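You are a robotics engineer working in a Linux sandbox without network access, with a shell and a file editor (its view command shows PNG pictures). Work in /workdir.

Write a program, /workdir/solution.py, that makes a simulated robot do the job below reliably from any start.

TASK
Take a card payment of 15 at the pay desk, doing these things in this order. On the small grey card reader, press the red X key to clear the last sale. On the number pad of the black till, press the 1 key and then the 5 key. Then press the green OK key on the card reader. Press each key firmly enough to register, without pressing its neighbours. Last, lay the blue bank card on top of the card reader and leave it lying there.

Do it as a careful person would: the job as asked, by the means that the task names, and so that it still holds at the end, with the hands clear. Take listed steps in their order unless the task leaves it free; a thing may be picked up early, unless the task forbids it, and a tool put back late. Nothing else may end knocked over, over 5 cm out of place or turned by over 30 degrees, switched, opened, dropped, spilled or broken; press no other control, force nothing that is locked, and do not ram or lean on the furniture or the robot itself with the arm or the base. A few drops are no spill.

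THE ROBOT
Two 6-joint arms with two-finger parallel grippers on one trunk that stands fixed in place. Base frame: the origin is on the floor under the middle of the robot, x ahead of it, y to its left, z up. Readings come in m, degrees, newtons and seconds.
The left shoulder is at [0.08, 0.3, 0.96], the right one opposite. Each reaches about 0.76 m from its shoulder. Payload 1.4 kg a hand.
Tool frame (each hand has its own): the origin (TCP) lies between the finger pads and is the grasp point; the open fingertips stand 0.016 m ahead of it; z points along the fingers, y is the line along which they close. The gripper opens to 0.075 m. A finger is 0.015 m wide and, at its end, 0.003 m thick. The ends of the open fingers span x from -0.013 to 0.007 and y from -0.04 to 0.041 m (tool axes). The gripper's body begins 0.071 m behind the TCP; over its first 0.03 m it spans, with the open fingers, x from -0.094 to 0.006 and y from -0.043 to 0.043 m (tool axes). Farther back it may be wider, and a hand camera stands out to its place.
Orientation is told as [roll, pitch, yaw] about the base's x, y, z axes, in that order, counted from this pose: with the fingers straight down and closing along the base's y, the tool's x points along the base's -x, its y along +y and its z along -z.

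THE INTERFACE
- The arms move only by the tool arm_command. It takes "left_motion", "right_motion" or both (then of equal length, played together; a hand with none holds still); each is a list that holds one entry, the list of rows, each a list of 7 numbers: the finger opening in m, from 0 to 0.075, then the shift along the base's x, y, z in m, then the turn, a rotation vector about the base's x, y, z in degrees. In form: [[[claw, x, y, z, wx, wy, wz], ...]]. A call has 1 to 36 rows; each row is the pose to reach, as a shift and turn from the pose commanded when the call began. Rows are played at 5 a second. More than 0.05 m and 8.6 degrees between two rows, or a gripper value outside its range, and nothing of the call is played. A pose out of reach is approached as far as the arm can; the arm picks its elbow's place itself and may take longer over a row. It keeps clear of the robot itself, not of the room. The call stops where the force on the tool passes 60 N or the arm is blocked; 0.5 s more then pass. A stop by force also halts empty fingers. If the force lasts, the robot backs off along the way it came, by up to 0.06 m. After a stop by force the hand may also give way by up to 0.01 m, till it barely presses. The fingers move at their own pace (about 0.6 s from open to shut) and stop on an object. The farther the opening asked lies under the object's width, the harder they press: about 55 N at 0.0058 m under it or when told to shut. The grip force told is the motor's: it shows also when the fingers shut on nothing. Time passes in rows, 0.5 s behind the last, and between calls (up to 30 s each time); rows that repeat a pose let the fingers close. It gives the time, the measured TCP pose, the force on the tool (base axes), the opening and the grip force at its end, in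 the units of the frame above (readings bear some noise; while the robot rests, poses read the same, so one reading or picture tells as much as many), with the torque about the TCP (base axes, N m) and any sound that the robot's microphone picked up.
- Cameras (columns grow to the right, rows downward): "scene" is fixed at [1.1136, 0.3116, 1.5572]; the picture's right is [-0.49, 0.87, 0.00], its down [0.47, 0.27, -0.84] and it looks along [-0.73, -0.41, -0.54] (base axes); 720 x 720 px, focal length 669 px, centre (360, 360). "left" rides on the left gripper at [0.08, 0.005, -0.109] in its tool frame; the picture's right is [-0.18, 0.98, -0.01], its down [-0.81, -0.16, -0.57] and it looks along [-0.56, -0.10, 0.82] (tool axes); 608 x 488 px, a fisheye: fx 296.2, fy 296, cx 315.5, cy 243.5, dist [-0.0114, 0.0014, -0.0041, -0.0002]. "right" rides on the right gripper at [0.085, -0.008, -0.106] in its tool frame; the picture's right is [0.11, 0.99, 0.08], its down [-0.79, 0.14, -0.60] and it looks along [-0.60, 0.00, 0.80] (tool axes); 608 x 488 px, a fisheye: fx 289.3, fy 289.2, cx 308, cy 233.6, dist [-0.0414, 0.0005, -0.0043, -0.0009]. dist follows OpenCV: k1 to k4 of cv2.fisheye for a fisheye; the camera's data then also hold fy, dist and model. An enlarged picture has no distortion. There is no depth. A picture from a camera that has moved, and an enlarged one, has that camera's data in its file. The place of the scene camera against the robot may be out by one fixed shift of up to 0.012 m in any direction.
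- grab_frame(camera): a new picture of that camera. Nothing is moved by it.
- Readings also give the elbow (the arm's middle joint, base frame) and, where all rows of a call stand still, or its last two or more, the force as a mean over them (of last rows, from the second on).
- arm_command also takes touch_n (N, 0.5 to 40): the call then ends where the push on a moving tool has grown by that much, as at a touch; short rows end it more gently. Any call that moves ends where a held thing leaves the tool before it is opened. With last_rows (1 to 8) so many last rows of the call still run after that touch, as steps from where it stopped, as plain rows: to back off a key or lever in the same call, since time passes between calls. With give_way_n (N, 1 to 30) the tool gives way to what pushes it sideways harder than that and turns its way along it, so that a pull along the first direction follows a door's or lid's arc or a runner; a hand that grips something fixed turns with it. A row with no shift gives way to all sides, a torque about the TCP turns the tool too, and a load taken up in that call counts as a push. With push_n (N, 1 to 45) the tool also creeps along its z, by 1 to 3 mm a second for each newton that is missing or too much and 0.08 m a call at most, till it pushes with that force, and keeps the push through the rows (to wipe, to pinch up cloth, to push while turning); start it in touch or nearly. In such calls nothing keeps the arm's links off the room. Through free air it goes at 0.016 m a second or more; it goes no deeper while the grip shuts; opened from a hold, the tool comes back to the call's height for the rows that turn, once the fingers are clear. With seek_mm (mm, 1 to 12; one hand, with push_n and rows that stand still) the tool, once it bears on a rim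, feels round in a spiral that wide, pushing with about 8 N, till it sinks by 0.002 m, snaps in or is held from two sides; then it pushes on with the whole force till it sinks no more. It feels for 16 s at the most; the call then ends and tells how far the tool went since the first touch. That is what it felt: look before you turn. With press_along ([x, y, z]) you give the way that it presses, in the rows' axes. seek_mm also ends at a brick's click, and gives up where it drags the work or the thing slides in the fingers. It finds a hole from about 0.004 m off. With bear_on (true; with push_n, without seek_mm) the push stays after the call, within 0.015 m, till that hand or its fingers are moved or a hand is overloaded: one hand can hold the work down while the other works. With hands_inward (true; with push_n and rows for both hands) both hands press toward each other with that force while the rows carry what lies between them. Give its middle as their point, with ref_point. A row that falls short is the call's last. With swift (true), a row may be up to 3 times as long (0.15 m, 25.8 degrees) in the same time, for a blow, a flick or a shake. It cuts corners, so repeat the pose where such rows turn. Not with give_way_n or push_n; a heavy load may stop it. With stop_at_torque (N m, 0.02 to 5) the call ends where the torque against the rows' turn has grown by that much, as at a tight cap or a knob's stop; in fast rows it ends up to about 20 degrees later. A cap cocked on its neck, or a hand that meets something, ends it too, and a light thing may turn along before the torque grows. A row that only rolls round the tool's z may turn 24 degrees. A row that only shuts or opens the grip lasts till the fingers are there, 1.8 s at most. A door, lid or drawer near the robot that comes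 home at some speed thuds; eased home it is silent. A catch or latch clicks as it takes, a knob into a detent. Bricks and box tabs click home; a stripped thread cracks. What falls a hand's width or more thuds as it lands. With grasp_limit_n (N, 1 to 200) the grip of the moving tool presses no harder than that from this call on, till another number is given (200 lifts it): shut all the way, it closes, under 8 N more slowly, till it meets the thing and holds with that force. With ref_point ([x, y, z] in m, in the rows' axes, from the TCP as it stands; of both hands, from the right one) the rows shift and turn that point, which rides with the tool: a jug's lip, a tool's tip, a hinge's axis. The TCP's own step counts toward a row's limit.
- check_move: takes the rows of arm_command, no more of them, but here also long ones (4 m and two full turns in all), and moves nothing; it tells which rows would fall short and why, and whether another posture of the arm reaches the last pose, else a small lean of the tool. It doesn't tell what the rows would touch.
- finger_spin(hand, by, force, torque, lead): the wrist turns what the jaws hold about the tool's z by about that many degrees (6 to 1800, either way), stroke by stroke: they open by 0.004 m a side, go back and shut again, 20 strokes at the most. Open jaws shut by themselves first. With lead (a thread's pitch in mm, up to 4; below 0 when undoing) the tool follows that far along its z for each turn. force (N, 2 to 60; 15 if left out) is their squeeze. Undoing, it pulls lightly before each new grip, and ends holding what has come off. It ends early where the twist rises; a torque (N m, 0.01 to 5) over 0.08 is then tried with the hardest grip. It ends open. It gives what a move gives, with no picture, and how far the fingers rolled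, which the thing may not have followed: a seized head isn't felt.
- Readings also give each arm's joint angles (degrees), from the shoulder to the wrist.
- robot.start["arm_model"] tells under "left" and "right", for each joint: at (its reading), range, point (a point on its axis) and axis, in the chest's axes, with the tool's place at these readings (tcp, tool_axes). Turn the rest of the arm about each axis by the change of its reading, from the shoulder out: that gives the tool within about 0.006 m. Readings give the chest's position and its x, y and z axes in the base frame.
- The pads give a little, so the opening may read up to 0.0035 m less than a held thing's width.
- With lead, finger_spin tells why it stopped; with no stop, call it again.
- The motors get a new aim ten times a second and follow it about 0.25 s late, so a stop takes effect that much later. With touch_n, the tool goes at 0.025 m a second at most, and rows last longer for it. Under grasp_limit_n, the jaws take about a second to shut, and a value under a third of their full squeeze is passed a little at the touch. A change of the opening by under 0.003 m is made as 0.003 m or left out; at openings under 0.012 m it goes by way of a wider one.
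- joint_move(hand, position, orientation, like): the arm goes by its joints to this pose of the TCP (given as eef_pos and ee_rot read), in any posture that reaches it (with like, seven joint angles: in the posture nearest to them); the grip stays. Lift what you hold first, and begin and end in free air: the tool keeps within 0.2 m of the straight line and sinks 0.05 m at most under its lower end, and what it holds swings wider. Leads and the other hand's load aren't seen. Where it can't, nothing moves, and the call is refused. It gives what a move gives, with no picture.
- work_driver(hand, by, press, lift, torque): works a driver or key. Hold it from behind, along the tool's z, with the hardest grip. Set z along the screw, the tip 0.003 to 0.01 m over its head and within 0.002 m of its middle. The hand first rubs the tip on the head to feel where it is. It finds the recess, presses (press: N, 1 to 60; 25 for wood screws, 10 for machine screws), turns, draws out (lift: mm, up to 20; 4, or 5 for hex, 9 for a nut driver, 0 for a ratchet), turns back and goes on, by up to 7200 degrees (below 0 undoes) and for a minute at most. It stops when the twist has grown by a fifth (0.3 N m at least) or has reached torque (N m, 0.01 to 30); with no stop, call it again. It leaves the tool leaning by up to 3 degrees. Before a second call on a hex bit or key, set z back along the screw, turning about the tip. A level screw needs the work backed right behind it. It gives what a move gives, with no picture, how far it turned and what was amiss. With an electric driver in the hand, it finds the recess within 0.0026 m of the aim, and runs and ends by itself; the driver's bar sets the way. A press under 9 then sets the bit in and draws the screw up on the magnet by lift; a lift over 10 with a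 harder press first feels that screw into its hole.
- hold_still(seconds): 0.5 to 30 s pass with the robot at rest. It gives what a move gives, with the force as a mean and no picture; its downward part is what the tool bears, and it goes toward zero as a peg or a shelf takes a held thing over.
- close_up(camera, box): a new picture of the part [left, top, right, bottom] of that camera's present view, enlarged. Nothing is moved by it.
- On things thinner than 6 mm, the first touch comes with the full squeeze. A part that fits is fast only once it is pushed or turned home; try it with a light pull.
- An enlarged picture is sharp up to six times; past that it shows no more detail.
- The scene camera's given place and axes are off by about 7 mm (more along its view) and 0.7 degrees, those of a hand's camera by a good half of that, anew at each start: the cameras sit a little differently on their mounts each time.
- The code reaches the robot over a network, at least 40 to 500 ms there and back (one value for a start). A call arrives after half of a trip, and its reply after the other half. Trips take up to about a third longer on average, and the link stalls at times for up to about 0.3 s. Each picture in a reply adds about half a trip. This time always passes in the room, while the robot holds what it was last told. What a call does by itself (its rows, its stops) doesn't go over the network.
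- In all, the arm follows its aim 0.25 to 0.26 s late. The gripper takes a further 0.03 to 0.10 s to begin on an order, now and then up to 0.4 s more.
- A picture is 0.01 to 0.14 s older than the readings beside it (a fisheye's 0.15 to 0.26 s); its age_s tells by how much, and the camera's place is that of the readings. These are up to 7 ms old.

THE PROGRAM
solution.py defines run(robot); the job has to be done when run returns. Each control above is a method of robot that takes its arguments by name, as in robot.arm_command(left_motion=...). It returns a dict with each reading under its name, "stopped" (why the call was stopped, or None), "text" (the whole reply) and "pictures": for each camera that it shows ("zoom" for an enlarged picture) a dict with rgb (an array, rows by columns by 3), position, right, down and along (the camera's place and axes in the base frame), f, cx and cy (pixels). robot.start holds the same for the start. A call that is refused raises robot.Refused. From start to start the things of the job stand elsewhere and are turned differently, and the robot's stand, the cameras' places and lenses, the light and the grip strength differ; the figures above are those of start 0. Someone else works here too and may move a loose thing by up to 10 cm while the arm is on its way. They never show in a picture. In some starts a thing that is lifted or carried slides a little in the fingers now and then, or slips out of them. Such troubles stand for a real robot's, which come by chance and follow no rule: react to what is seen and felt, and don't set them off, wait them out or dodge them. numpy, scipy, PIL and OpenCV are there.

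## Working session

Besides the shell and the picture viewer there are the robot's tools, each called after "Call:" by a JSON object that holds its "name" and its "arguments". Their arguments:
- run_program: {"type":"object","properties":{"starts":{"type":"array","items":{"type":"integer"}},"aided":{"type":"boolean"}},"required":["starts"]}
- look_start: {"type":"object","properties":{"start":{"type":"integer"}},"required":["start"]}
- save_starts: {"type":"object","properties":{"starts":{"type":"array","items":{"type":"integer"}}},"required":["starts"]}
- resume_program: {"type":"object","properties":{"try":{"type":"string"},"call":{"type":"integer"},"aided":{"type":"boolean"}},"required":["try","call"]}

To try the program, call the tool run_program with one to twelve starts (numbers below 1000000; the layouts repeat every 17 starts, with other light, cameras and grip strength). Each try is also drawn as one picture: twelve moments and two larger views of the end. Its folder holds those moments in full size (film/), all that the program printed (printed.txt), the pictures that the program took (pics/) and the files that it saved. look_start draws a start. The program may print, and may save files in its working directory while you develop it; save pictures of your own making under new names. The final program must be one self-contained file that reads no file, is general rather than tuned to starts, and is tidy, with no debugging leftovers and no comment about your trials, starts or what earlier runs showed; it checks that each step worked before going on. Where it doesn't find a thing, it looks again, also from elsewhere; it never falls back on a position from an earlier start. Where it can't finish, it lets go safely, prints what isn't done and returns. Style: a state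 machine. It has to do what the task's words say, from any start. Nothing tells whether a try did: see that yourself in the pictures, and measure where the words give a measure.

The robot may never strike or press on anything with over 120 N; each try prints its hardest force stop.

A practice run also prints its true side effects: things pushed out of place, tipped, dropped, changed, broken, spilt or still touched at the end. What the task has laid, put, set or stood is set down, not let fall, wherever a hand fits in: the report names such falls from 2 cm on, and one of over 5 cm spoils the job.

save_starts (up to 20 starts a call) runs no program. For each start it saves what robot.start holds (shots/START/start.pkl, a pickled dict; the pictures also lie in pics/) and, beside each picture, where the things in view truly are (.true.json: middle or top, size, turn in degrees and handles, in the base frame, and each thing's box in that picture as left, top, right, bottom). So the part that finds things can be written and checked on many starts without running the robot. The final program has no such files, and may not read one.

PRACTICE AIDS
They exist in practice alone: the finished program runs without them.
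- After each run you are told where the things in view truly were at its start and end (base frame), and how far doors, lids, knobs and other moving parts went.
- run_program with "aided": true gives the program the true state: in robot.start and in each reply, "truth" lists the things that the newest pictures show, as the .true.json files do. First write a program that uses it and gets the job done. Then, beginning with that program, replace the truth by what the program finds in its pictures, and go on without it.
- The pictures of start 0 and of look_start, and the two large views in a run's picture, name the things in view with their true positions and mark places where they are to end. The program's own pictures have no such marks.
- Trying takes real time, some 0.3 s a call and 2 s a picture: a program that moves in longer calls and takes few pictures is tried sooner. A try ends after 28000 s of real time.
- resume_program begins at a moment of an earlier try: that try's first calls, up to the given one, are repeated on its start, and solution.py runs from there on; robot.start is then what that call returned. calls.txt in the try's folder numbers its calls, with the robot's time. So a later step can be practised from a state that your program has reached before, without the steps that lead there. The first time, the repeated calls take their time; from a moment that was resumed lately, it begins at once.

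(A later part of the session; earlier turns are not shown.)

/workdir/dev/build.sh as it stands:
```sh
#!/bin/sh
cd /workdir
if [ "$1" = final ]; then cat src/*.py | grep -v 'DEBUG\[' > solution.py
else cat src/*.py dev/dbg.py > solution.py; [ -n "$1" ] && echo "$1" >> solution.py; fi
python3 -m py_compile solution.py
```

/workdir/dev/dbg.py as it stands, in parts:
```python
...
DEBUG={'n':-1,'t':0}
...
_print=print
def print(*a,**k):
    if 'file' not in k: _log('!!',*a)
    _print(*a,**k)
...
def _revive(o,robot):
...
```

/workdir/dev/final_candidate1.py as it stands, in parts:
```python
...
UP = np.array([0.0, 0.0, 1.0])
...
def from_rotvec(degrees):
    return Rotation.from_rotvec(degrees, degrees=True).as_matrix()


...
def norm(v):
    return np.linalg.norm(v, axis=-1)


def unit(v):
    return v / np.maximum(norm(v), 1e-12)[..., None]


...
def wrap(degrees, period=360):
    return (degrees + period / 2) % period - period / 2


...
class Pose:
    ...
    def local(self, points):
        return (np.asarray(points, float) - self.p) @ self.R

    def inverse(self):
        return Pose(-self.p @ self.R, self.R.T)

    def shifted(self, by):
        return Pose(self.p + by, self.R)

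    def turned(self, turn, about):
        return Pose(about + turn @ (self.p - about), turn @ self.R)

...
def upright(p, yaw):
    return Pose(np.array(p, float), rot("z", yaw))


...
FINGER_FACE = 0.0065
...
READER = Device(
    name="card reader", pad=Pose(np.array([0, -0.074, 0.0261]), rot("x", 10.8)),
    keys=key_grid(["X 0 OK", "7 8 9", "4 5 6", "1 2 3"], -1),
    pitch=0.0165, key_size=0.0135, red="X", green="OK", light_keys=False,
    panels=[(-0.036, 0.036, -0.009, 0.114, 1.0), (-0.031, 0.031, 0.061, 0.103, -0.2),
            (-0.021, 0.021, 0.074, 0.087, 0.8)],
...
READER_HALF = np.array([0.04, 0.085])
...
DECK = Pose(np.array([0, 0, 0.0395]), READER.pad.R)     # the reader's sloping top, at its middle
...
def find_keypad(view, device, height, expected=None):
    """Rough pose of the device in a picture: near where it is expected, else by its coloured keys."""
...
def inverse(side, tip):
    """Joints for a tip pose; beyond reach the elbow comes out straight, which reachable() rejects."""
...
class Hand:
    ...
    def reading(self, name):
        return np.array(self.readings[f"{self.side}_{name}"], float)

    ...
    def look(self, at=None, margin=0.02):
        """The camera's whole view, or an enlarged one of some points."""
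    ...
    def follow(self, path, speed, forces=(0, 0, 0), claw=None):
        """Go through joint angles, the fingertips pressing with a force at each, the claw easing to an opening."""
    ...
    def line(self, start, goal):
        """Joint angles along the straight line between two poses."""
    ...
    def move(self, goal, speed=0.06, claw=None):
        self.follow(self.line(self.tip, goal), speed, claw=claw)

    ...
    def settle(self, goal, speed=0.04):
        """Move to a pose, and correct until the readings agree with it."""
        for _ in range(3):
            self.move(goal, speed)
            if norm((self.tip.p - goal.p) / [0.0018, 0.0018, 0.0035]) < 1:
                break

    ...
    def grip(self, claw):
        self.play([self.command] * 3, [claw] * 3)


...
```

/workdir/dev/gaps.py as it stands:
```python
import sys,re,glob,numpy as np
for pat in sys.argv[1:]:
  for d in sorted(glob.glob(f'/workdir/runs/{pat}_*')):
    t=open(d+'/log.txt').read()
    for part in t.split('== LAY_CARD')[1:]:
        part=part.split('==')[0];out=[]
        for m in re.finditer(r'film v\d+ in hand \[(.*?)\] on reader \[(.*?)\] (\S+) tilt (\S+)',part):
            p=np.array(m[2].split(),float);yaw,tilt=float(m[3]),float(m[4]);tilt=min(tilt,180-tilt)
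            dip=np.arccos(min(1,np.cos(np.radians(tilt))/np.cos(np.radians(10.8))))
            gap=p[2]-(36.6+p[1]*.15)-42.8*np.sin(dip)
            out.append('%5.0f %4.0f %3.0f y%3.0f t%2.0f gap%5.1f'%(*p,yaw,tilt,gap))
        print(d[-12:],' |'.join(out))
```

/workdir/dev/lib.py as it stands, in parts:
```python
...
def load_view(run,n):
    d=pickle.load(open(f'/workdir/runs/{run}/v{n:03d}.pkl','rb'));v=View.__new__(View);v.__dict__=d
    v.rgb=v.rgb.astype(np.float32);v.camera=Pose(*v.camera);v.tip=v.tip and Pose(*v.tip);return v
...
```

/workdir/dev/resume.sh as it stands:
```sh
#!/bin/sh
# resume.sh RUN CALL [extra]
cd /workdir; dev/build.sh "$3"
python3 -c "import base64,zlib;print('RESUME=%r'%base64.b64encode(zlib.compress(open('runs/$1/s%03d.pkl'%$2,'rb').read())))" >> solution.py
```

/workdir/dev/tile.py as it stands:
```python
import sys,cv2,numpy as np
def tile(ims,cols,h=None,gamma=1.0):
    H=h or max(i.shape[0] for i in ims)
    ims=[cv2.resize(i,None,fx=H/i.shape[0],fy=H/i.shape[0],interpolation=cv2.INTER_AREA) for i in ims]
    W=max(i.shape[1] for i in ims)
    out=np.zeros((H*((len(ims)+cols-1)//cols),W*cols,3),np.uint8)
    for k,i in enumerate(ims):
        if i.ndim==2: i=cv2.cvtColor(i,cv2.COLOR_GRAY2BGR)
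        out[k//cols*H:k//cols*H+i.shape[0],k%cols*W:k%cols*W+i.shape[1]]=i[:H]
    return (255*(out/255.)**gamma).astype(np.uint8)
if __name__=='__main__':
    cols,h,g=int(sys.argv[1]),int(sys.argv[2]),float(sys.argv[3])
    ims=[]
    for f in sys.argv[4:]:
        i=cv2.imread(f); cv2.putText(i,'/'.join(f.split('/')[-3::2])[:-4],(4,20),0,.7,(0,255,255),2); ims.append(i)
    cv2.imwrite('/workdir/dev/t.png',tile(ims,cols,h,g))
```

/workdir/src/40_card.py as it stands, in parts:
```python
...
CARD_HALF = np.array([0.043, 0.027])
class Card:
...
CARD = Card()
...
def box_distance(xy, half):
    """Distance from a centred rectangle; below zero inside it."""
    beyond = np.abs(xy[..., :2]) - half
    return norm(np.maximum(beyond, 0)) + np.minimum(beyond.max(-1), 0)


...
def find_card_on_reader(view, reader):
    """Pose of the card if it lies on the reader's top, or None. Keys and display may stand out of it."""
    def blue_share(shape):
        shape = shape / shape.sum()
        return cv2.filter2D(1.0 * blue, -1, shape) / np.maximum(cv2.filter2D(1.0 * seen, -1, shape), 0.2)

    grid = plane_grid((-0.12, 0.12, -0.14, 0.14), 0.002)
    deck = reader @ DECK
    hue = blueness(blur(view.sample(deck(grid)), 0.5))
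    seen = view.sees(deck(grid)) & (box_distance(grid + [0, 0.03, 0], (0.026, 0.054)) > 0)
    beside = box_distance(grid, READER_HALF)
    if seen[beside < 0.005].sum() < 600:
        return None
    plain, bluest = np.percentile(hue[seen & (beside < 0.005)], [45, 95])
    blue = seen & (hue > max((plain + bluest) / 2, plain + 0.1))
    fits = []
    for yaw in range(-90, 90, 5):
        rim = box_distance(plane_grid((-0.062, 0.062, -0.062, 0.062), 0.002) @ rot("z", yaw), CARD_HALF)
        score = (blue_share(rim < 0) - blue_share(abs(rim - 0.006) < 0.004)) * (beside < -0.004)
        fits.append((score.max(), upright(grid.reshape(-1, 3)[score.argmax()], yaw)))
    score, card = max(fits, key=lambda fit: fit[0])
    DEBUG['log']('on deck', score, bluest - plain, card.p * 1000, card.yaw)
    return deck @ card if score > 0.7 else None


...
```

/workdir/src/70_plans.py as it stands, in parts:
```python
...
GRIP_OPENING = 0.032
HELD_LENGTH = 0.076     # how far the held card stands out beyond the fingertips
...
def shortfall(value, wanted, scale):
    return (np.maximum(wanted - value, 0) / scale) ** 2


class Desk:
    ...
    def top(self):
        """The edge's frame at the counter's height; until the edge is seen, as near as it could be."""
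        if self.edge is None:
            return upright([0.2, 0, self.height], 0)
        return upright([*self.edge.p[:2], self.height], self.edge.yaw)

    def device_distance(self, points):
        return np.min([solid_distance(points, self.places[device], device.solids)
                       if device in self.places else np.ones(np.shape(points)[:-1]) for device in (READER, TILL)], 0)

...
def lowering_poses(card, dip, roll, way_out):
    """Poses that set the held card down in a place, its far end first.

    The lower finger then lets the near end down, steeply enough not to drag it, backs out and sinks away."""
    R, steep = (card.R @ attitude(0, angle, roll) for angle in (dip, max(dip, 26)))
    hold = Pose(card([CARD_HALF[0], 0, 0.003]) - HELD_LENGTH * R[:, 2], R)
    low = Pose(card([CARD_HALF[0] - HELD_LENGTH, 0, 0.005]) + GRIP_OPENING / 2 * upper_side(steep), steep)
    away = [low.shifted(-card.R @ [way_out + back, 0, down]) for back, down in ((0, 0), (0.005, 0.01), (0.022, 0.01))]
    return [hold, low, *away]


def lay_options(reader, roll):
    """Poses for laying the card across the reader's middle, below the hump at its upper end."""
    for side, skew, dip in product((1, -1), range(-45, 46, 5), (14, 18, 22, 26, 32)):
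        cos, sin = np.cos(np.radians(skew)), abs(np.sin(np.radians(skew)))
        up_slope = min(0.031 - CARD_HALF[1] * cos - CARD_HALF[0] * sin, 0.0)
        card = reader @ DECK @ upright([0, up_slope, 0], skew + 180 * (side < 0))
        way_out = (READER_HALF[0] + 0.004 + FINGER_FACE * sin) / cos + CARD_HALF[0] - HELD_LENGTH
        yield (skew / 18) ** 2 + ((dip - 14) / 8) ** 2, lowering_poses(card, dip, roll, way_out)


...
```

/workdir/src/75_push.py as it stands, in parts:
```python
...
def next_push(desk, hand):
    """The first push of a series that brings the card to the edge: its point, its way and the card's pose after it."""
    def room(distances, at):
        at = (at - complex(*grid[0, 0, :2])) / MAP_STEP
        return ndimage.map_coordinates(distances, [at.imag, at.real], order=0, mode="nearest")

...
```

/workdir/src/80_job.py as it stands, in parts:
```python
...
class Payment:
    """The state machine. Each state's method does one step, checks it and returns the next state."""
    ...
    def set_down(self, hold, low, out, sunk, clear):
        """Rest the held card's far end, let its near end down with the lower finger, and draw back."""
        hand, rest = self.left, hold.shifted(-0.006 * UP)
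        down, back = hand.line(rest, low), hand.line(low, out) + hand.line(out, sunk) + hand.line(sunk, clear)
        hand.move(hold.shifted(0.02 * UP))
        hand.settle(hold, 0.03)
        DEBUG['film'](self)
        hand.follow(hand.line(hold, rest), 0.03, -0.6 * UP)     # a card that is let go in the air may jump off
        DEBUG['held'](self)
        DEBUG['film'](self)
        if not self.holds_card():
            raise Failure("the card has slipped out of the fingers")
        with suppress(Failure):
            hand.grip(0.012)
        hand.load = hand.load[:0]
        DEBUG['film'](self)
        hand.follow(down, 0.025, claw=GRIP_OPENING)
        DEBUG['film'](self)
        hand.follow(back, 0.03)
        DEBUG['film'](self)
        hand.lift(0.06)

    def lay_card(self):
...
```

View /workdir/dev/t.png

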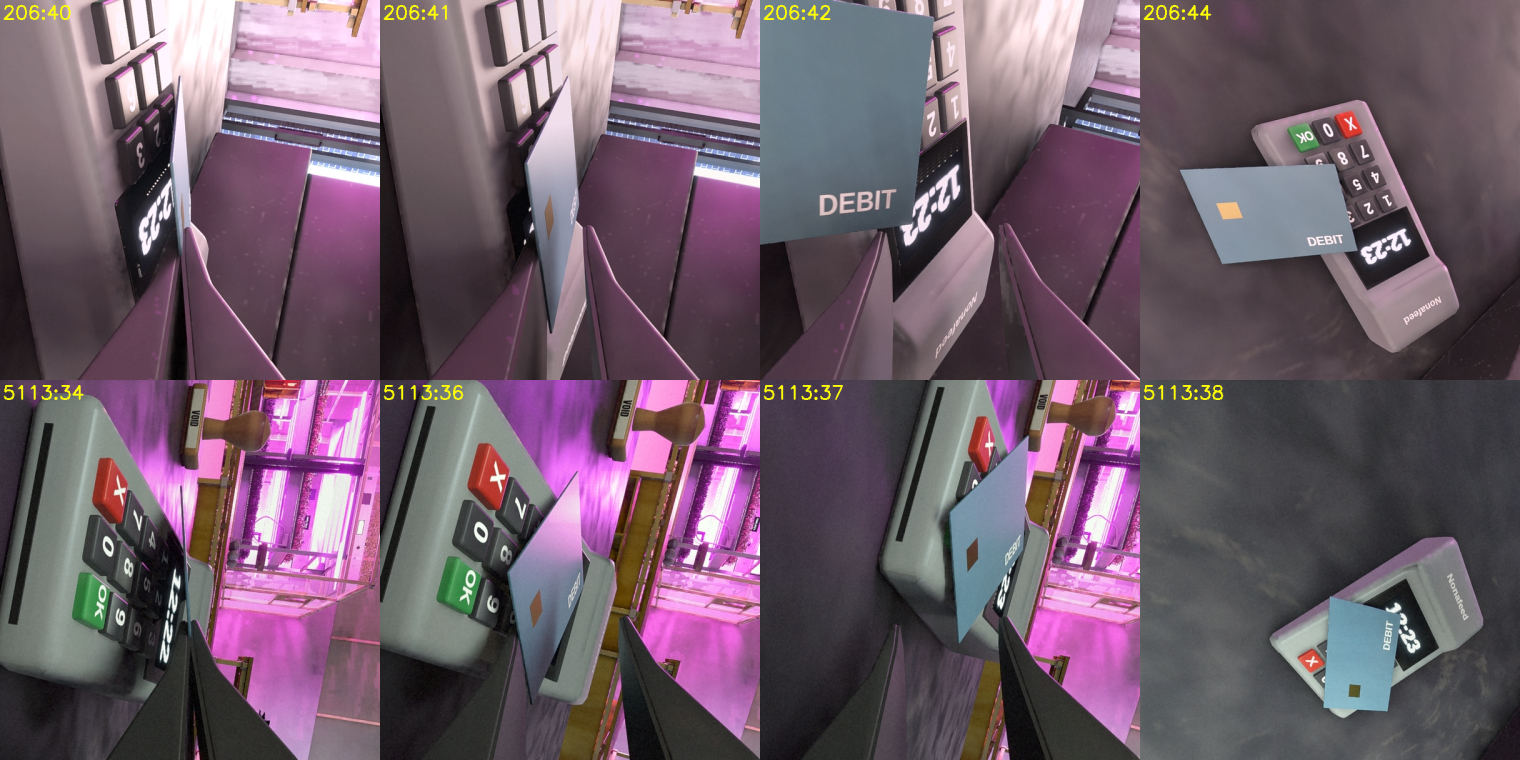

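```bash
cd /workdir && cat > dev/x8.py <<'E'
def _sd(self,hold0,low0,*a):
    hand=self.left;rng=np.random.default_rng(SEED);R=self.desk.places[READER];side=-np.sign(hold0.R[:,2]@R.R[:,0])
    def where():
        hand.look();t,r=DEBUG['T']['bank card'],DEBUG['T']['card reader']
        p=upright(r['centre'],r['yaw']).local(t['centre'])*1e3+[0,0,26.5]
        return np.array([side*p[0],p[1],p[2],wrap(t['yaw']-r['yaw'],180)])
    G=Pose(np.zeros(3),np.eye(3));D=(R@DECK);yaw0=None
    for x in XS:
        hand.move((G@hold0).shifted(.012*UP));w=where();yaw0=w[3] if yaw0 is None else yaw0
        if x is None: continue
        want=[x+rng.uniform(-2,2),Y0+rng.uniform(-2,2),0,yaw0+rng.uniform(-4,4)]
        G=Pose(np.zeros(3),np.eye(3)).turned(from_rotvec((want[3]-w[3])*D.R[:,2]),R([side*w[0]/1e3,w[1]/1e3,.05])).shifted(D.R@[side*(want[0]-w[0]),want[1]-w[1],0]/1e3)@G
        hold,low=G@hold0,G@low0;rest=hold.shifted(-.006*UP)
        hand.move(hold.shifted(.012*UP));hand.settle(hold,.03);hand.follow(hand.line(hold,rest),.03,-.6*UP);a=where()
        hand.grip(.012);hand.follow(hand.line(rest,low),.025,claw=GRIP_OPENING);b=where()
        _print(x,np.round(a).astype(int),np.round(b-a).astype(int),end='; ')
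        if norm((b-a)[:2])>14: break
        hand.follow(hand.line(low,hold.shifted(-.002*UP)),.025,claw=.012);hand.grip(0.)
        if hand.reading('grip_force')<1.07*self.empty_grip: _print('lost');break
Payment.set_down=_sd
MAIN=lambda j:j.lay_card()
E
dev/resume.sh 044_start5109 102 "$(cat dev/x8.py)
SEED,Y0,XS=1,-7,[13]*8+[1]*8"
```

```text
(no output)
```

Call:
{"name": "resume_program", "arguments": {"try": "044_start5109", "call": 102, "aided": true}}

```text
start 5109: the program ran to its end; ended at 261 s after 37 calls; force stops 0; side effects: none; picture: runs/047_start5109/film.png
truly, at the start (base frame, m): card reader cancel key middle [0.581, 0.11, 0.922], slid to -0.0 (shut 0.0, open 0.002); till one key middle [0.647, -0.261, 1.059], slid to -0.0 (shut 0.0, open 0.002); till five key middle [0.667, -0.287, 1.066], slid to -0.0 (shut 0.0, open 0.002); card reader enter key middle [0.549, 0.102, 0.922], slid to -0.0 (shut 0.0, open 0.002); bank card middle [0.497, 0.232, 0.898], turned -16.0 degrees; card reader middle [0.582, 0.034, 0.924], turned -167.0 degrees; salad token middle [0.479, 0.426, 0.9], turned -75.0 degrees; salad token middle [0.563, 0.447, 0.9], turned -146.0 degrees; salad token middle [0.565, 0.507, 0.9], turned -1.0 degrees; card reader five key middle [0.573, 0.074, 0.928], slid to -0.0 (shut 0.0, open 0.002); salad token middle [0.523, 0.573, 0.9], turned 166.0 degrees; till cash key middle [0.607, -0.401, 1.051], slid to -0.0 (shut 0.0, open 0.002); index card middle [0.666, 0.444, 0.899], turned -129.0 degrees; salad token middle [0.563, 0.625, 0.9], turned 88.0 degrees; till void key middle [0.675, -0.409, 1.073], slid to -0.0 (shut 0.0, open 0.002)
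truly, at the end (base frame, m): card reader cancel key middle [0.587, 0.102, 0.922], slid to -0.0 (shut 0.0, open 0.002); till one key middle [0.647, -0.261, 1.059], slid to -0.0 (shut 0.0, open 0.002); till five key middle [0.667, -0.287, 1.066], slid to -0.0 (shut 0.0, open 0.002); card reader enter key middle [0.555, 0.095, 0.922], slid to -0.0 (shut 0.0, open 0.002); bank card middle [0.56, 0.062, 0.929], turned 8.0 degrees; card reader middle [0.586, 0.027, 0.924], turned -169.0 degrees; card reader five key middle [0.577, 0.067, 0.928], slid to -0.0 (shut 0.0, open 0.002); till cash drawer middle [0.669, -0.289, 0.934], slid to 0.0 (shut 0.0, open 0.3); till cash key middle [0.607, -0.401, 1.051], slid to -0.0 (shut 0.0, open 0.002); grow kit middle [0.554, 0.093, 0.612], turned -41.0 degrees; grow kit middle [0.526, -0.125, 0.612], turned -117.0 degrees; salad token middle [0.479, 0.426, 0.9], turned -75.0 degrees; till void key middle [0.675, -0.409, 1.073], slid to -0.0 (shut 0.0, open 0.002); salad token middle [0.563, 0.447, 0.9], turned -146.0 degrees; rubber stamp middle [0.895, 0.226, 0.937], turned -141.0 degrees; index card middle [0.666, 0.444, 0.899], turned -129.0 degrees
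truly, parts that move: card reader cancel key slides from 0 (shut) to 2 (open) mm: -0 at the start, -0 to -0 on the way, -0 at the end; till one key slides from 0 (shut) to 2 (open) mm: -0 at the start, -0 to -0 on the way, -0 at the end; till five key slides from 0 (shut) to 2 (open) mm: -0 at the start, -0 to -0 on the way, -0 at the end; card reader enter key slides from 0 (shut) to 2 (open) mm: -0 at the start, -0 to -0 on the way, -0 at the end; card reader five key slides from 0 (shut) to 2 (open) mm: -0 at the start, -0 to -0 on the way, -0 at the end; till cash key slides from 0 (shut) to 2 (open) mm: -0 at the start, -0 to -0 on the way, -0 at the end; till void key slides from 0 (shut) to 2 (open) mm: -0 at the start, -0 to -0 on the way, -0 at the end; till cash drawer slides from 0 (shut) to 300 (open) mm: 0 at the start, 0 to 0 on the way, 0 at the end
13 [ 15  -6  48 -11] [-1 -2 -8  7]; 13 [ 16  -8  46 -10] [ 0 -1 -7  4]; 13 [17 -8 46 -9] [-2 -1 -7  4]; lost
```

```bash
cd /workdir && dev/resume.sh 044_start206 120 "$(cat dev/x8.py)
SEED,Y0,XS=2,-7,[13]*8+[1]*8"
```

```text
(no output)
```

Call:
{"name": "resume_program", "arguments": {"try": "044_start206", "call": 120, "aided": true}}

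```text
start 206: the program ran to its end; ended at 264 s after 47 calls; force stops 0; side effects: none; picture: runs/048_start206/film.png
truly, at the start (base frame, m): card reader cancel key middle [0.664, 0.166, 0.927], slid to -0.0 (shut 0.0, open 0.002); till one key middle [0.617, -0.203, 1.064], slid to -0.0 (shut 0.0, open 0.002); till five key middle [0.639, -0.228, 1.071], slid to -0.0 (shut 0.0, open 0.002); card reader enter key middle [0.632, 0.174, 0.927], slid to -0.0 (shut 0.0, open 0.002); bank card middle [0.449, 0.159, 0.903], turned -23.0 degrees; card reader middle [0.63, 0.099, 0.929], turned 166.0 degrees; salad token middle [0.425, 0.386, 0.905], turned -62.0 degrees; salad token middle [0.46, 0.465, 0.905], turned -138.0 degrees; salad token middle [0.473, 0.526, 0.905], turned 99.0 degrees; salad token middle [0.434, 0.605, 0.905], turned -151.0 degrees; index card middle [0.572, 0.503, 0.904], turned -130.0 degrees; till cash key middle [0.588, -0.346, 1.056], slid to -0.0 (shut 0.0, open 0.002); card reader five key middle [0.64, 0.139, 0.933], slid to -0.0 (shut 0.0, open 0.002); rubber stamp middle [0.724, 0.334, 0.942], turned -72.0 degrees; till void key middle [0.656, -0.349, 1.078], slid to -0.0 (shut 0.0, open 0.002)
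truly, at the end (base frame, m): card reader cancel key middle [0.665, 0.165, 0.927], slid to -0.0 (shut 0.0, open 0.002); till one key middle [0.617, -0.203, 1.064], slid to -0.0 (shut 0.0, open 0.002); till five key middle [0.639, -0.228, 1.071], slid to -0.0 (shut 0.0, open 0.002); card reader enter key middle [0.633, 0.174, 0.927], slid to -0.0 (shut 0.0, open 0.002); bank card middle [0.621, 0.109, 0.938], turned -17.0 degrees; card reader middle [0.631, 0.098, 0.929], turned 166.0 degrees; card reader five key middle [0.641, 0.138, 0.933], slid to -0.0 (shut 0.0, open 0.002); till cash key middle [0.588, -0.346, 1.056], slid to -0.0 (shut 0.0, open 0.002); grow kit middle [0.483, 0.162, 0.622], turned -62.0 degrees; till cash drawer middle [0.641, -0.23, 0.939], slid to 0.0 (shut 0.0, open 0.3); grow kit middle [0.482, -0.006, 0.622], turned -128.0 degrees; till void key middle [0.656, -0.349, 1.078], slid to -0.0 (shut 0.0, open 0.002)
truly, parts that move: card reader cancel key slides from 0 (shut) to 2 (open) mm: -0 at the start, -0 to -0 on the way, -0 at the end; till one key slides from 0 (shut) to 2 (open) mm: -0 at the start, -0 to -0 on the way, -0 at the end; till five key slides from 0 (shut) to 2 (open) mm: -0 at the start, -0 to -0 on the way, -0 at the end; card reader enter key slides from 0 (shut) to 2 (open) mm: -0 at the start, -0 to -0 on the way, -0 at the end; till cash key slides from 0 (shut) to 2 (open) mm: -0 at the start, -0 to -0 on the way, -0 at the end; card reader five key slides from 0 (shut) to 2 (open) mm: -0 at the start, -0 to -0 on the way, -0 at the end; till void key slides from 0 (shut) to 2 (open) mm: -0 at the start, -0 to -0 on the way, -0 at the end; till cash drawer slides from 0 (shut) to 300 (open) mm: 0 at the start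, 0 to 0 on the way, 0 at the end
13 [11 -8 46 -1] [-1 -1 -5  4]; 13 [13 -5 47 -2] [-3 -2 -6  4]; 13 [11 -8 46 -6] [ 0 -1 -7  4]; 13 [13 -6 47 -7] [  0  -2 -12   4]; lost
```

```bash
cd /workdir && python3 - <<'E'
s=open('dev/x8.py').read()
s=s.replace("""        hand.follow(hand.line(low,hold.shifted(-.002*UP)),.025,claw=.012);hand.grip(0.)
""","""        def C(w): return R@upright([side*w[0]/1e3,w[1]/1e3,0],w[3])
        if H0 is None: H0=C(a).inverse()@G
        G=C(b)@H0;hold=G@hold0;f=D.R[:,0]*-side;under=(G@low0).shifted(-.012*UP-max(0,11-b[0])/1e3*f)
        hand.move(low.shifted(-.012*UP-max(0,11-b[0])/1e3*f),.03);b=where();G=C(b)@H0;hold=(G@hold0).shifted(.002*f);up=(G@low0).shifted(.002*f)
        hand.settle(up.shifted(-.012*UP),.03);hand.move(up,.03)
        hand.follow(hand.line(up,hold.shifted(-.002*UP)),.025,claw=.012);hand.grip(0.)
""").replace("yaw0=None\n","yaw0=H0=None\n",1)
open('dev/x9.py','w').write(s)
E
dev/resume.sh 044_start5109 102 "$(cat dev/x9.py)
SEED,Y0,XS=3,-7,[13]*12"
```

```text
(no output)
```

Call:
{"name": "resume_program", "arguments": {"try": "044_start5109", "call": 102, "aided": true}}

```text
start 5109: the program ran to its end; ended at 432 s after 124 calls; force stops 0; side effects: none; picture: runs/049_start5109/film.png
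truly, at the start (base frame, m): card reader cancel key middle [0.581, 0.11, 0.922], slid to -0.0 (shut 0.0, open 0.002); till one key middle [0.647, -0.261, 1.059], slid to -0.0 (shut 0.0, open 0.002); till five key middle [0.667, -0.287, 1.066], slid to -0.0 (shut 0.0, open 0.002); card reader enter key middle [0.549, 0.102, 0.922], slid to -0.0 (shut 0.0, open 0.002); bank card middle [0.497, 0.232, 0.898], turned -16.0 degrees; card reader middle [0.582, 0.034, 0.924], turned -167.0 degrees; salad token middle [0.479, 0.426, 0.9], turned -75.0 degrees; salad token middle [0.563, 0.447, 0.9], turned -146.0 degrees; salad token middle [0.565, 0.507, 0.9], turned -1.0 degrees; card reader five key middle [0.573, 0.074, 0.928], slid to -0.0 (shut 0.0, open 0.002); salad token middle [0.523, 0.573, 0.9], turned 166.0 degrees; till cash key middle [0.607, -0.401, 1.051], slid to -0.0 (shut 0.0, open 0.002); index card middle [0.666, 0.444, 0.899], turned -129.0 degrees; salad token middle [0.563, 0.625, 0.9], turned 88.0 degrees; till void key middle [0.675, -0.409, 1.073], slid to -0.0 (shut 0.0, open 0.002)
truly, at the end (base frame, m): card reader cancel key middle [0.59, 0.1, 0.922], slid to -0.0 (shut 0.0, open 0.002); till one key middle [0.647, -0.261, 1.059], slid to -0.0 (shut 0.0, open 0.002); till five key middle [0.667, -0.287, 1.066], slid to -0.0 (shut 0.0, open 0.002); card reader enter key middle [0.558, 0.094, 0.922], slid to -0.0 (shut 0.0, open 0.002); bank card middle [0.48, 0.077, 0.898], turned -4.0 degrees; card reader middle [0.588, 0.025, 0.924], turned -169.0 degrees; card reader five key middle [0.58, 0.065, 0.928], slid to -0.0 (shut 0.0, open 0.002); grow kit middle [0.554, 0.093, 0.612], turned -41.0 degrees; till cash key middle [0.607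, -0.401, 1.051], slid to -0.0 (shut 0.0, open 0.002); till cash drawer middle [0.669, -0.289, 0.934], slid to 0.0 (shut 0.0, open 0.3); grow kit middle [0.526, -0.125, 0.612], turned -117.0 degrees; salad token middle [0.479, 0.426, 0.9], turned -75.0 degrees; salad token middle [0.563, 0.447, 0.9], turned -146.0 degrees; rubber stamp middle [0.895, 0.226, 0.937], turned -141.0 degrees; till void key middle [0.675, -0.409, 1.073], slid to -0.0 (shut 0.0, open 0.002); index card middle [0.666, 0.444, 0.899], turned -129.0 degrees
truly, parts that move: card reader cancel key slides from 0 (shut) to 2 (open) mm: -0 at the start, -0 to -0 on the way, -0 at the end; till one key slides from 0 (shut) to 2 (open) mm: -0 at the start, -0 to -0 on the way, -0 at the end; till five key slides from 0 (shut) to 2 (open) mm: -0 at the start, -0 to -0 on the way, -0 at the end; card reader enter key slides from 0 (shut) to 2 (open) mm: -0 at the start, -0 to -0 on the way, -0 at the end; card reader five key slides from 0 (shut) to 2 (open) mm: -0 at the start, -0 to -0 on the way, -0 at the end; till cash key slides from 0 (shut) to 2 (open) mm: -0 at the start, -0 to -0 on the way, -0 at the end; till void key slides from 0 (shut) to 2 (open) mm: -0 at the start, -0 to -0 on the way, -0 at the end; till cash drawer slides from 0 (shut) to 300 (open) mm: 0 at the start, 0 to 0 on the way, 0 at the end
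13 [11 -7 46 -6] [-2 -1 -6  6]; 13 [ 18 -11  45  -9] [-2  1 -5  2]; 13 [14 -7 46 -7] [-1  0 -7  5]; 13 [12 -8 45 -8] [-1  0 -6  5]; 13 [15 -7 45 -7] [ 0  0 -4  5]; 13 [19 -8 45 -8] [ 0  0 -5  6]; 13 [ 17 -10  44 -12] [-2  0 -4  5]; 13 [ 16  -8  45 -10] [ 0 -5 -9 -1]; lost
```

```bash
cd /workdir && dev/resume.sh 044_start5109 102 "$(cat dev/x8.py)
SEED,Y0,XS=3,-7,[-2]*12"
```

```text
(no output)
```

Call:
{"name": "resume_program", "arguments": {"try": "044_start5109", "call": 102, "aided": true}}

```text
start 5109: the program ran to its end; ended at 217 s after 14 calls; force stops 0; side effects: none; picture: runs/050_start5109/film.png
truly, at the start (base frame, m): card reader cancel key middle [0.581, 0.11, 0.922], slid to -0.0 (shut 0.0, open 0.002); till one key middle [0.647, -0.261, 1.059], slid to -0.0 (shut 0.0, open 0.002); till five key middle [0.667, -0.287, 1.066], slid to -0.0 (shut 0.0, open 0.002); card reader enter key middle [0.549, 0.102, 0.922], slid to -0.0 (shut 0.0, open 0.002); bank card middle [0.497, 0.232, 0.898], turned -16.0 degrees; card reader middle [0.582, 0.034, 0.924], turned -167.0 degrees; salad token middle [0.479, 0.426, 0.9], turned -75.0 degrees; salad token middle [0.563, 0.447, 0.9], turned -146.0 degrees; salad token middle [0.565, 0.507, 0.9], turned -1.0 degrees; card reader five key middle [0.573, 0.074, 0.928], slid to -0.0 (shut 0.0, open 0.002); salad token middle [0.523, 0.573, 0.9], turned 166.0 degrees; till cash key middle [0.607, -0.401, 1.051], slid to -0.0 (shut 0.0, open 0.002); index card middle [0.666, 0.444, 0.899], turned -129.0 degrees; salad token middle [0.563, 0.625, 0.9], turned 88.0 degrees; till void key middle [0.675, -0.409, 1.073], slid to -0.0 (shut 0.0, open 0.002)
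truly, at the end (base frame, m): card reader cancel key middle [0.584, 0.107, 0.922], slid to -0.0 (shut 0.0, open 0.002); till one key middle [0.647, -0.261, 1.059], slid to -0.0 (shut 0.0, open 0.002); till five key middle [0.667, -0.287, 1.066], slid to -0.0 (shut 0.0, open 0.002); card reader enter key middle [0.552, 0.1, 0.922], slid to -0.0 (shut 0.0, open 0.002); bank card middle [0.655, 0.125, 0.898], turned 21.0 degrees; card reader middle [0.584, 0.031, 0.924], turned -167.0 degrees; card reader five key middle [0.575, 0.072, 0.928], slid to -0.0 (shut 0.0, open 0.002); till cash drawer middle [0.669, -0.289, 0.934], slid to 0.0 (shut 0.0, open 0.3); grow kit middle [0.554, 0.093, 0.612], turned -41.0 degrees; till cash key middle [0.607, -0.401, 1.051], slid to -0.0 (shut 0.0, open 0.002); grow kit middle [0.526, -0.125, 0.612], turned -117.0 degrees; salad token middle [0.479, 0.426, 0.9], turned -75.0 degrees; rubber stamp middle [0.895, 0.226, 0.937], turned -141.0 degrees; salad token middle [0.563, 0.447, 0.9], turned -146.0 degrees; till void key middle [0.675, -0.409, 1.073], slid to -0.0 (shut 0.0, open 0.002); index card middle [0.666, 0.444, 0.899], turned -129.0 degrees
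truly, parts that move: card reader cancel key slides from 0 (shut) to 2 (open) mm: -0 at the start, -0 to -0 on the way, -0 at the end; till one key slides from 0 (shut) to 2 (open) mm: -0 at the start, -0 to -0 on the way, -0 at the end; till five key slides from 0 (shut) to 2 (open) mm: -0 at the start, -0 to -0 on the way, -0 at the end; card reader enter key slides from 0 (shut) to 2 (open) mm: -0 at the start, -0 to -0 on the way, -0 at the end; card reader five key slides from 0 (shut) to 2 (open) mm: -0 at the start, -0 to -0 on the way, -0 at the end; till cash key slides from 0 (shut) to 2 (open) mm: -0 at the start, -0 to -0 on the way, -0 at the end; till void key slides from 0 (shut) to 2 (open) mm: -0 at the start, -0 to -0 on the way, -0 at the end; till cash drawer slides from 0 (shut) to 300 (open) mm: 0 at the start, 0 to 0 on the way, 0 at the end
-2 [-3 -8 45 -7] [-4  0 -7  5]; lost
```

```bash
cd /workdir && python3 - <<'E'
def edit(f,*pairs):
    s=open(f).read()
    for a,b in pairs:
        assert s.count(a)==1,a
        s=s.replace(a,b)
    open(f,'w').write(s)
edit('src/70_plans.py',
("""    away = [low.shifted(-card.R @ [way_out + back, 0, down]) for back, down in ((0, 0), (0.005, 0.01), (0.022, 0.01))]
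""","""    away = [low.shifted(-card.R @ [way_out + back, 0, down]) for back, down in ((0, 0), (0.004, 0.013), (0.03, 0.013))]
"""),
('''    """Poses for laying the card across the reader's middle, below the hump at its upper end."""
''','''    """Poses for laying the card across the reader's middle, below the hump at its upper end.

    The card's far end stays short of the reader's far edge, where it could catch; its near end overhangs."""
'''),
("""        card = reader @ DECK @ upright([0, up_slope, 0], skew + 180 * (side < 0))
        way_out = (READER_HALF[0] + 0.004 + FINGER_FACE * sin) / cos + CARD_HALF[0] - HELD_LENGTH
        yield (skew / 18) ** 2 + ((dip - 14) / 8) ** 2, lowering_poses(card, dip, roll, way_out)
""","""        short = CARD_HALF[0] * cos + CARD_HALF[1] * sin - READER_HALF[0] + 0.008
        card = reader @ DECK @ upright([-side * short, up_slope, 0], skew + 180 * (side < 0))
        way_out = (READER_HALF[0] + 0.005 + FINGER_FACE * sin - short) / cos + CARD_HALF[0] - HELD_LENGTH
        yield (skew / 18) ** 2 + ((dip - 14) / 8) ** 2, lowering_poses(card, dip, roll, max(way_out, 0.0))
"""))
edit('src/40_card.py',
("""        score = (blue_share(rim < 0) - blue_share(abs(rim - 0.006) < 0.004)) * (beside < -0.004)
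""","""        score = blue_share(rim < 0) - blue_share(abs(rim - 0.006) < 0.004)
"""),
("""    return deck @ card if score > 0.7 else None
""","""    return deck @ card if score > 0.7 and box_distance(card.p, READER_HALF) < -0.007 else None
"""))
edit('src/80_job.py',("     # a card that is let go in the air may jump off",""))
E
cat > dev/t16.py <<'E'
exec(open('/workdir/dev/lib.py').read())
import re,os
for pat in sys.argv[1:]:
  for d in sorted(glob.glob(f'/workdir/runs/{pat}_*')):
    t=open(d+'/log.txt').read()
    if 'on deck' not in t: continue
    n=max(int(f[-7:-4]) for f in glob.glob(d+'/v*.pkl'));v=load_view(os.path.basename(d),n)
    r=Pose(*v.places['card reader']);r=find_keypad(v,READER,v.top[0][2],r) or r
    out=[];DEBUG['log']=lambda *a:out.extend(a)
    ok=find_card_on_reader(v,r) is not None
    print(d[-9:],ok,'%.2f'%out[1],np.round(out[3][:2]),re.findall(r'on reader \[(.*?)\]',t)[-1].split()[:2],end=' | ')
E
python3 dev/t16.py 024 026 030 044
```

```text
4_start17 True 0.84 [  4. -24.] ['3.8', '-24.7'] | 4_start18 True 0.88 [ 12. -14.] ['10.1', '-14.3'] | 4_start20 True 0.95 [-10.  -6.] ['-8.3', '-7.4'] | 4_start21 True 0.87 [ 12. -22.] ['11.8', '-24.3'] | 4_start30 True 0.88 [  6. -14.] ['4.9', '-16.4'] | 4_start36 True 0.94 [-6. -6.] ['-4.9', '-7.8'] | _start107 True 0.93 [-6. -8.] ['-6.1', '-10.4'] | _start108 True 0.93 [-12. -10.] ['-9.5', '-10.6'] | _start109 True 0.93 [ 4. -8.] ['3.1', '-8.'] | _start110 True 0.94 [-6. -2.] ['-4.1', '-3.9'] | _start111 True 0.92 [-8. -6.] ['-6.', '-8.9'] | _start112 True 0.95 [ 8. -6.] ['6.5', '-8.2'] | _start113 True 0.88 [  0. -24.] ['1.7', '-20.7'] | _start114 True 0.91 [-6. -8.] ['-4.5', '-10.7'] | _start116 True 0.96 [-22.  -8.] ['-17.2', '-8.4'] | _start117 True 0.87 [-14. -22.] ['-10.4', '-21.7'] | _start118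 True 0.91 [ -6. -20.] ['-6.6', '-22.1'] | _start119 True 0.87 [  4. -24.] ['4.8', '-24.5'] | _start110 True 0.91 [10. -8.] ['10.6', '-7.6'] | _start205 True 0.93 [ -6. -28.] ['-5.5', '-29.2'] | _start206 True 0.87 [  0. -22.] ['-0.1', '-22.8'] | _start208 True 0.95 [ -6. -22.] ['-6.1', '-24.1'] | _start215 True 0.90 [ 8. -6.] ['8.', '-7.6'] | _start218 True 0.86 [  2. -14.] ['0.8', '-10.4'] | _start219 True 0.93 [-12. -20.] ['-9.', '-22.4'] | _start117 True 0.87 [-14. -22.] ['-9.', '-22.4'] | _start119 True 0.92 [-10.  -6.] ['-8.9', '-6.8'] | _start206 False 0.93 [ 56. -42.] ['54.3', '-40.1'] | _start219 True 0.90 [-10. -20.] ['-7.7', '-22.1'] | start5109 True 0.93 [-6. -6.] ['-5.8', '-8.'] | start5112 True 0.92 [-8. -8.] ['-5.7', '-9.9'] | start5113 True 0.97 [  6. -40.] ['2.4', '-42.2'] | start5114 True 0.95 [ 6. -6.] ['5.1', '-7.7'] | 
```

```bash
cd /workdir && c=$(grep -m1 "== CHECK" runs/044_start206/log.txt | awk '{print $NF}'); echo $c; dev/resume.sh 044_start206 $c "FILM=True"
```

```text
135
```

Call:
{"name": "resume_program", "arguments": {"try": "044_start206", "call": 135, "aided": true}}

```text
start 206: the program ran to its end; ended at 460 s after 134 calls; force stops 0; side effects: none; picture: runs/051_start206/film.png
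truly, at the start (base frame, m): card reader cancel key middle [0.664, 0.166, 0.927], slid to -0.0 (shut 0.0, open 0.002); till one key middle [0.617, -0.203, 1.064], slid to -0.0 (shut 0.0, open 0.002); till five key middle [0.639, -0.228, 1.071], slid to -0.0 (shut 0.0, open 0.002); card reader enter key middle [0.632, 0.174, 0.927], slid to -0.0 (shut 0.0, open 0.002); bank card middle [0.449, 0.159, 0.903], turned -23.0 degrees; card reader middle [0.63, 0.099, 0.929], turned 166.0 degrees; salad token middle [0.425, 0.386, 0.905], turned -62.0 degrees; salad token middle [0.46, 0.465, 0.905], turned -138.0 degrees; salad token middle [0.473, 0.526, 0.905], turned 99.0 degrees; salad token middle [0.434, 0.605, 0.905], turned -151.0 degrees; index card middle [0.572, 0.503, 0.904], turned -130.0 degrees; till cash key middle [0.588, -0.346, 1.056], slid to -0.0 (shut 0.0, open 0.002); card reader five key middle [0.64, 0.139, 0.933], slid to -0.0 (shut 0.0, open 0.002); rubber stamp middle [0.724, 0.334, 0.942], turned -72.0 degrees; till void key middle [0.656, -0.349, 1.078], slid to -0.0 (shut 0.0, open 0.002)
truly, at the end (base frame, m): card reader cancel key middle [0.706, 0.178, 0.927], slid to -0.0 (shut 0.0, open 0.002); till one key middle [0.617, -0.203, 1.064], slid to -0.0 (shut 0.0, open 0.002); till five key middle [0.639, -0.228, 1.071], slid to -0.0 (shut 0.0, open 0.002); card reader enter key middle [0.675, 0.19, 0.927], slid to -0.0 (shut 0.0, open 0.002); bank card middle [0.659, 0.124, 0.938], turned -19.0 degrees; card reader middle [0.664, 0.115, 0.929], turned 159.0 degrees; salad token middle [0.425, 0.386, 0.905], turned -62.0 degrees; salad token middle [0.46, 0.465, 0.905], turned -138.0 degrees; salad token middle [0.473, 0.526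, 0.905], turned 99.0 degrees; salad token middle [0.434, 0.605, 0.905], turned -151.0 degrees; till cash key middle [0.588, -0.346, 1.056], slid to -0.0 (shut 0.0, open 0.002); index card middle [0.572, 0.503, 0.904], turned -130.0 degrees; till void key middle [0.656, -0.349, 1.078], slid to -0.0 (shut 0.0, open 0.002); salad token middle [0.48, 0.702, 0.905], turned -67.0 degrees; till cash drawer middle [0.641, -0.23, 0.939], slid to 0.0 (shut 0.0, open 0.3)
truly, parts that move: card reader cancel key slides from 0 (shut) to 2 (open) mm: -0 at the start, -0 to -0 on the way, -0 at the end; till one key slides from 0 (shut) to 2 (open) mm: -0 at the start, -0 to -0 on the way, -0 at the end; till five key slides from 0 (shut) to 2 (open) mm: -0 at the start, -0 to -0 on the way, -0 at the end; card reader enter key slides from 0 (shut) to 2 (open) mm: -0 at the start, -0 to -0 on the way, -0 at the end; till cash key slides from 0 (shut) to 2 (open) mm: -0 at the start, -0 to -0 on the way, -0 at the end; card reader five key slides from 0 (shut) to 2 (open) mm: -0 at the start, -0 to -0 on the way, -0 at the end; till void key slides from 0 (shut) to 2 (open) mm: -0 at the start, -0 to -0 on the way, -0 at the end; till cash drawer slides from 0 (shut) to 300 (open) mm: 0 at the start, 0 to 0 on the way, 0 at the end
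Trouble while checking that the card lies on the card reader: the card does not show on the card reader
Trouble while sliding the card to the counter's edge: the card is not where it was expected
The payment is taken and the card lies on the card reader.
```

```bash
cd /workdir && python3 dev/gaps.py 051; grep -v "plan\|==" runs/051_start206/log.txt | cut -c1-130 | head -24
```

```text
051_start206     9   -5  54 y -4 t18 gap  6.9 |    9   -5  46 y -4 t18 gap -0.1 |   10   -5  44 y -3 t14 gap  0.9 |    7   -6  40 y  2 t12 gap -0.1 |    8   -7  36 y  2 t11 gap -1.7
213.3 on deck 0.94 0.25 [ 54. -40.   0.] -20.0
221.2 on deck 0.93 0.16 [ 56. -40.   0.] -10.0
221.2 !! Trouble while checking that the card lies on the card reader: the card does not show on the card reader
221.2   spot bank card v1 None None None
221.2   spot bank card v1 None None None
221.2   spot bank card v1 None None None
230.0   spot bank card v2 None None None
233.8   spot bank card v3 None None None
237.9   spot bank card v4 None None None
243.2   spot bank card v5 None None None
257.1   measure bank card v8 [583.4 146.1 922.9] 154 None
257.1 missed by [-1.2 -2.4 -1.8] -0.03
257.1 push 63.28 at [267.5   8.6] -25 point (15-27j) way (23+50j) turn 26.46
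267.6 stroke end [ 0.4 -1.8  2. ] [2.3, 1.5]
271.3   spot bank card v9 None None None
271.3   measure bank card v11 [567.9 155.  901.6] 159 None
271.3 missed by [-26.3 -36.4  -0.7] -21.01
271.3 !! Trouble while sliding the card to the counter's edge: the card is not where it was expected
271.3   spot bank card v11 None None None
271.3   spot bank card v11 None None None
271.3   spot bank card v11 None None None
283.6   measure bank card v14 [566.8 155.2 901.7] 159 None
283.6 missed by [ 0.6 -1.5 -2.4] 0.25
283.6 push 16.94 at [250.5   5. ] -19 point 27j way (-28-47j) turn 11.43
```

```bash
cd /workdir && cat > dev/t17.py <<'E'
exec(open('/workdir/dev/lib.py').read())
import os;os.chdir('/tmp');_p=print
exec(open('/workdir/dev/dbg.py').read());print=_p;DEBUG['log']=lambda *a:None
import re
t=open('/workdir/runs/051_start206/log.txt').read();c=int(re.findall(r'== SLIDE_CARD call (\d+)',t)[0])
j,_=_revive(pickle.load(open('/workdir/runs/051_start206/s%03d.pkl'%c,'rb')),None);d=j.desk;R=d.places[READER]
for x,y,yaw in((54,-40,-13),(54,-10,0),(50,-30,30),(60,-55,-35),(72,-20,85),(86,-20,0),(70,10,90)):
    d.places[CARD]=R@upright([x/1e3,y/1e3,0],yaw);out=[]
    for k in range(3):
        try: p,w,after=next_push(d,j.left)
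        except Failure as e: out.append(str(e));break
        d.places[CARD]=after
        out.append('finger %3.0f>%3.0f card %s'%(*(1e3*d.device_distance(np.array([p-.01*unit(w),p+w])+.005*UP)),np.round(R.local(after.p)[:2]*1e3)))
    print((x,y,yaw),' | '.join(out))
E
python3 dev/t17.py; python3 - <<'E'
f='/workdir/src/75_push.py';s=open(f).read()
a="""        cost = cost + 1 + (turns / 0.6) ** 2 + shortfall(-away, 0, 0.15) + shortfall(finger.real, 0.016, 0.003) \\
            + shortfall(room(to_devices, finger), 0.04, 0.008) + shortfall(room(to_things, finger), 0.016, 0.004)
"""
b="""        nearest = np.min([room(to_devices, finger + share * way) for share in (0, 0.6, 1.2)], 0)
        cost = (cost + 1 + (turns / 0.6) ** 2 + shortfall(-away, 0, 0.15) + shortfall(finger.real, 0.016, 0.003)
                + shortfall(nearest, 0.04, 0.008) + shortfall(nearest, 0.016, 0.001)
                + shortfall(room(to_things, finger), 0.016, 0.004))
"""
assert s.count(a)==1
open(f,'w').write(s.replace(a,b))
E
echo after; python3 dev/t17.py
```

```text
(54, -40, -13) finger   8> -7 card [ 54. -87.] | finger  34> 27 card [ 97. -56.] | finger  42> 58 card [110. -83.]
(54, -10, 0) finger  14> 14 card [ 54. -65.] | finger  14> 16 card [  54. -120.] | finger  47> 41 card [ 108. -108.]
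(50, -30, 30) finger   6> 27 card [ 58. -81.] | finger  29> 30 card [101. -51.] | finger  44> 83 card [129. -97.]
(60, -55, -35) finger  -1> 45 card [ 96. -15.] | finger  39> 77 card [122.  32.] | finger  31> 91 card [174.  18.]
(72, -20, 85) finger  25> 33 card [ 79. -75.] | finger  43> 32 card [103. -27.] | finger  39> 57 card [126.  20.]
(86, -20, 0) finger  44> 57 card [ 92. -73.] | finger  49> 69 card [109. -22.] | finger  51> 65 card [127. -71.]
(70, 10, 90) finger  28> 41 card [72. 63.] | finger  39> 48 card [71. 90.] | finger  33> 28 card [108.  52.]
after
(54, -40, -13) finger  20> 19 card [ 48. -93.] | finger  21> 38 card [  31. -144.] | finger  45> 72 card [  83. -157.]
(54, -10, 0) finger  14> 14 card [ 54. -65.] | finger  14> 16 card [  54. -120.] | finger  47> 41 card [ 108. -108.]
(50, -30, 30) finger   6> 27 card [ 58. -81.] | finger  26> 35 card [  51. -132.] | finger  54> 62 card [ 104. -127.]
(60, -55, -35) finger  14> 48 card [ 78. -12.] | finger  30> 53 card [91. 40.] | finger  36> 46 card [108.  89.]
(72, -20, 85) finger  25> 33 card [ 79. -75.] | finger  41> 50 card [  77. -127.] | finger  87> 45 card [110. -86.]
(86, -20, 0) finger  44> 57 card [ 92. -73.] | finger  49> 69 card [109. -22.] | finger  51> 65 card [127. -71.]
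(70, 10, 90) finger  28> 41 card [72. 63.] | finger  35> 46 card [86. 12.] | finger  36> 36 card [95. 64.]
```

```bash
cd /workdir && dev/resume.sh 044_start206 135 "FILM=True"
```

```text
(no output)
```

Call:
{"name": "resume_program", "arguments": {"try": "044_start206", "call": 135, "aided": true}}

```text
start 206: the program ran to its end; ended at 449 s after 125 calls; force stops 0; side effects: none; picture: runs/052_start206/film.png
truly, at the start (base frame, m): card reader cancel key middle [0.664, 0.166, 0.927], slid to -0.0 (shut 0.0, open 0.002); till one key middle [0.617, -0.203, 1.064], slid to -0.0 (shut 0.0, open 0.002); till five key middle [0.639, -0.228, 1.071], slid to -0.0 (shut 0.0, open 0.002); card reader enter key middle [0.632, 0.174, 0.927], slid to -0.0 (shut 0.0, open 0.002); bank card middle [0.449, 0.159, 0.903], turned -23.0 degrees; card reader middle [0.63, 0.099, 0.929], turned 166.0 degrees; salad token middle [0.425, 0.386, 0.905], turned -62.0 degrees; salad token middle [0.46, 0.465, 0.905], turned -138.0 degrees; salad token middle [0.473, 0.526, 0.905], turned 99.0 degrees; salad token middle [0.434, 0.605, 0.905], turned -151.0 degrees; index card middle [0.572, 0.503, 0.904], turned -130.0 degrees; till cash key middle [0.588, -0.346, 1.056], slid to -0.0 (shut 0.0, open 0.002); card reader five key middle [0.64, 0.139, 0.933], slid to -0.0 (shut 0.0, open 0.002); rubber stamp middle [0.724, 0.334, 0.942], turned -72.0 degrees; till void key middle [0.656, -0.349, 1.078], slid to -0.0 (shut 0.0, open 0.002)
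truly, at the end (base frame, m): card reader cancel key middle [0.665, 0.165, 0.927], slid to -0.0 (shut 0.0, open 0.002); till one key middle [0.617, -0.203, 1.064], slid to -0.0 (shut 0.0, open 0.002); till five key middle [0.639, -0.228, 1.071], slid to -0.0 (shut 0.0, open 0.002); card reader enter key middle [0.633, 0.174, 0.927], slid to -0.0 (shut 0.0, open 0.002); bank card middle [0.621, 0.105, 0.938], turned -10.0 degrees; card reader middle [0.631, 0.098, 0.929], turned 166.0 degrees; salad token middle [0.425, 0.386, 0.905], turned -62.0 degrees; salad token middle [0.46, 0.465, 0.905], turned -138.0 degrees; salad token middle [0.473, 0.526, 0.905], turned 99.0 degrees; salad token middle [0.434, 0.605, 0.905], turned -151.0 degrees; till cash key middle [0.588, -0.346, 1.056], slid to -0.0 (shut 0.0, open 0.002); index card middle [0.572, 0.503, 0.904], turned -130.0 degrees; till void key middle [0.656, -0.349, 1.078], slid to -0.0 (shut 0.0, open 0.002); salad token middle [0.48, 0.702, 0.905], turned -67.0 degrees; till cash drawer middle [0.641, -0.23, 0.939], slid to 0.0 (shut 0.0, open 0.3)
truly, parts that move: card reader cancel key slides from 0 (shut) to 2 (open) mm: -0 at the start, -0 to -0 on the way, -0 at the end; till one key slides from 0 (shut) to 2 (open) mm: -0 at the start, -0 to -0 on the way, -0 at the end; till five key slides from 0 (shut) to 2 (open) mm: -0 at the start, -0 to -0 on the way, -0 at the end; card reader enter key slides from 0 (shut) to 2 (open) mm: -0 at the start, -0 to -0 on the way, -0 at the end; till cash key slides from 0 (shut) to 2 (open) mm: -0 at the start, -0 to -0 on the way, -0 at the end; card reader five key slides from 0 (shut) to 2 (open) mm: -0 at the start, -0 to -0 on the way, -0 at the end;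 till void key slides from 0 (shut) to 2 (open) mm: -0 at the start, -0 to -0 on the way, -0 at the end; till cash drawer slides from 0 (shut) to 300 (open) mm: 0 at the start, 0 to 0 on the way, 0 at the end
Trouble while checking that the card lies on the card reader: the card does not show on the card reader
The payment is taken and the card lies on the card reader.
```

```bash
cd /workdir && dev/resume.sh 044_start5113 100 "FILM=True"
```

```text
(no output)
```

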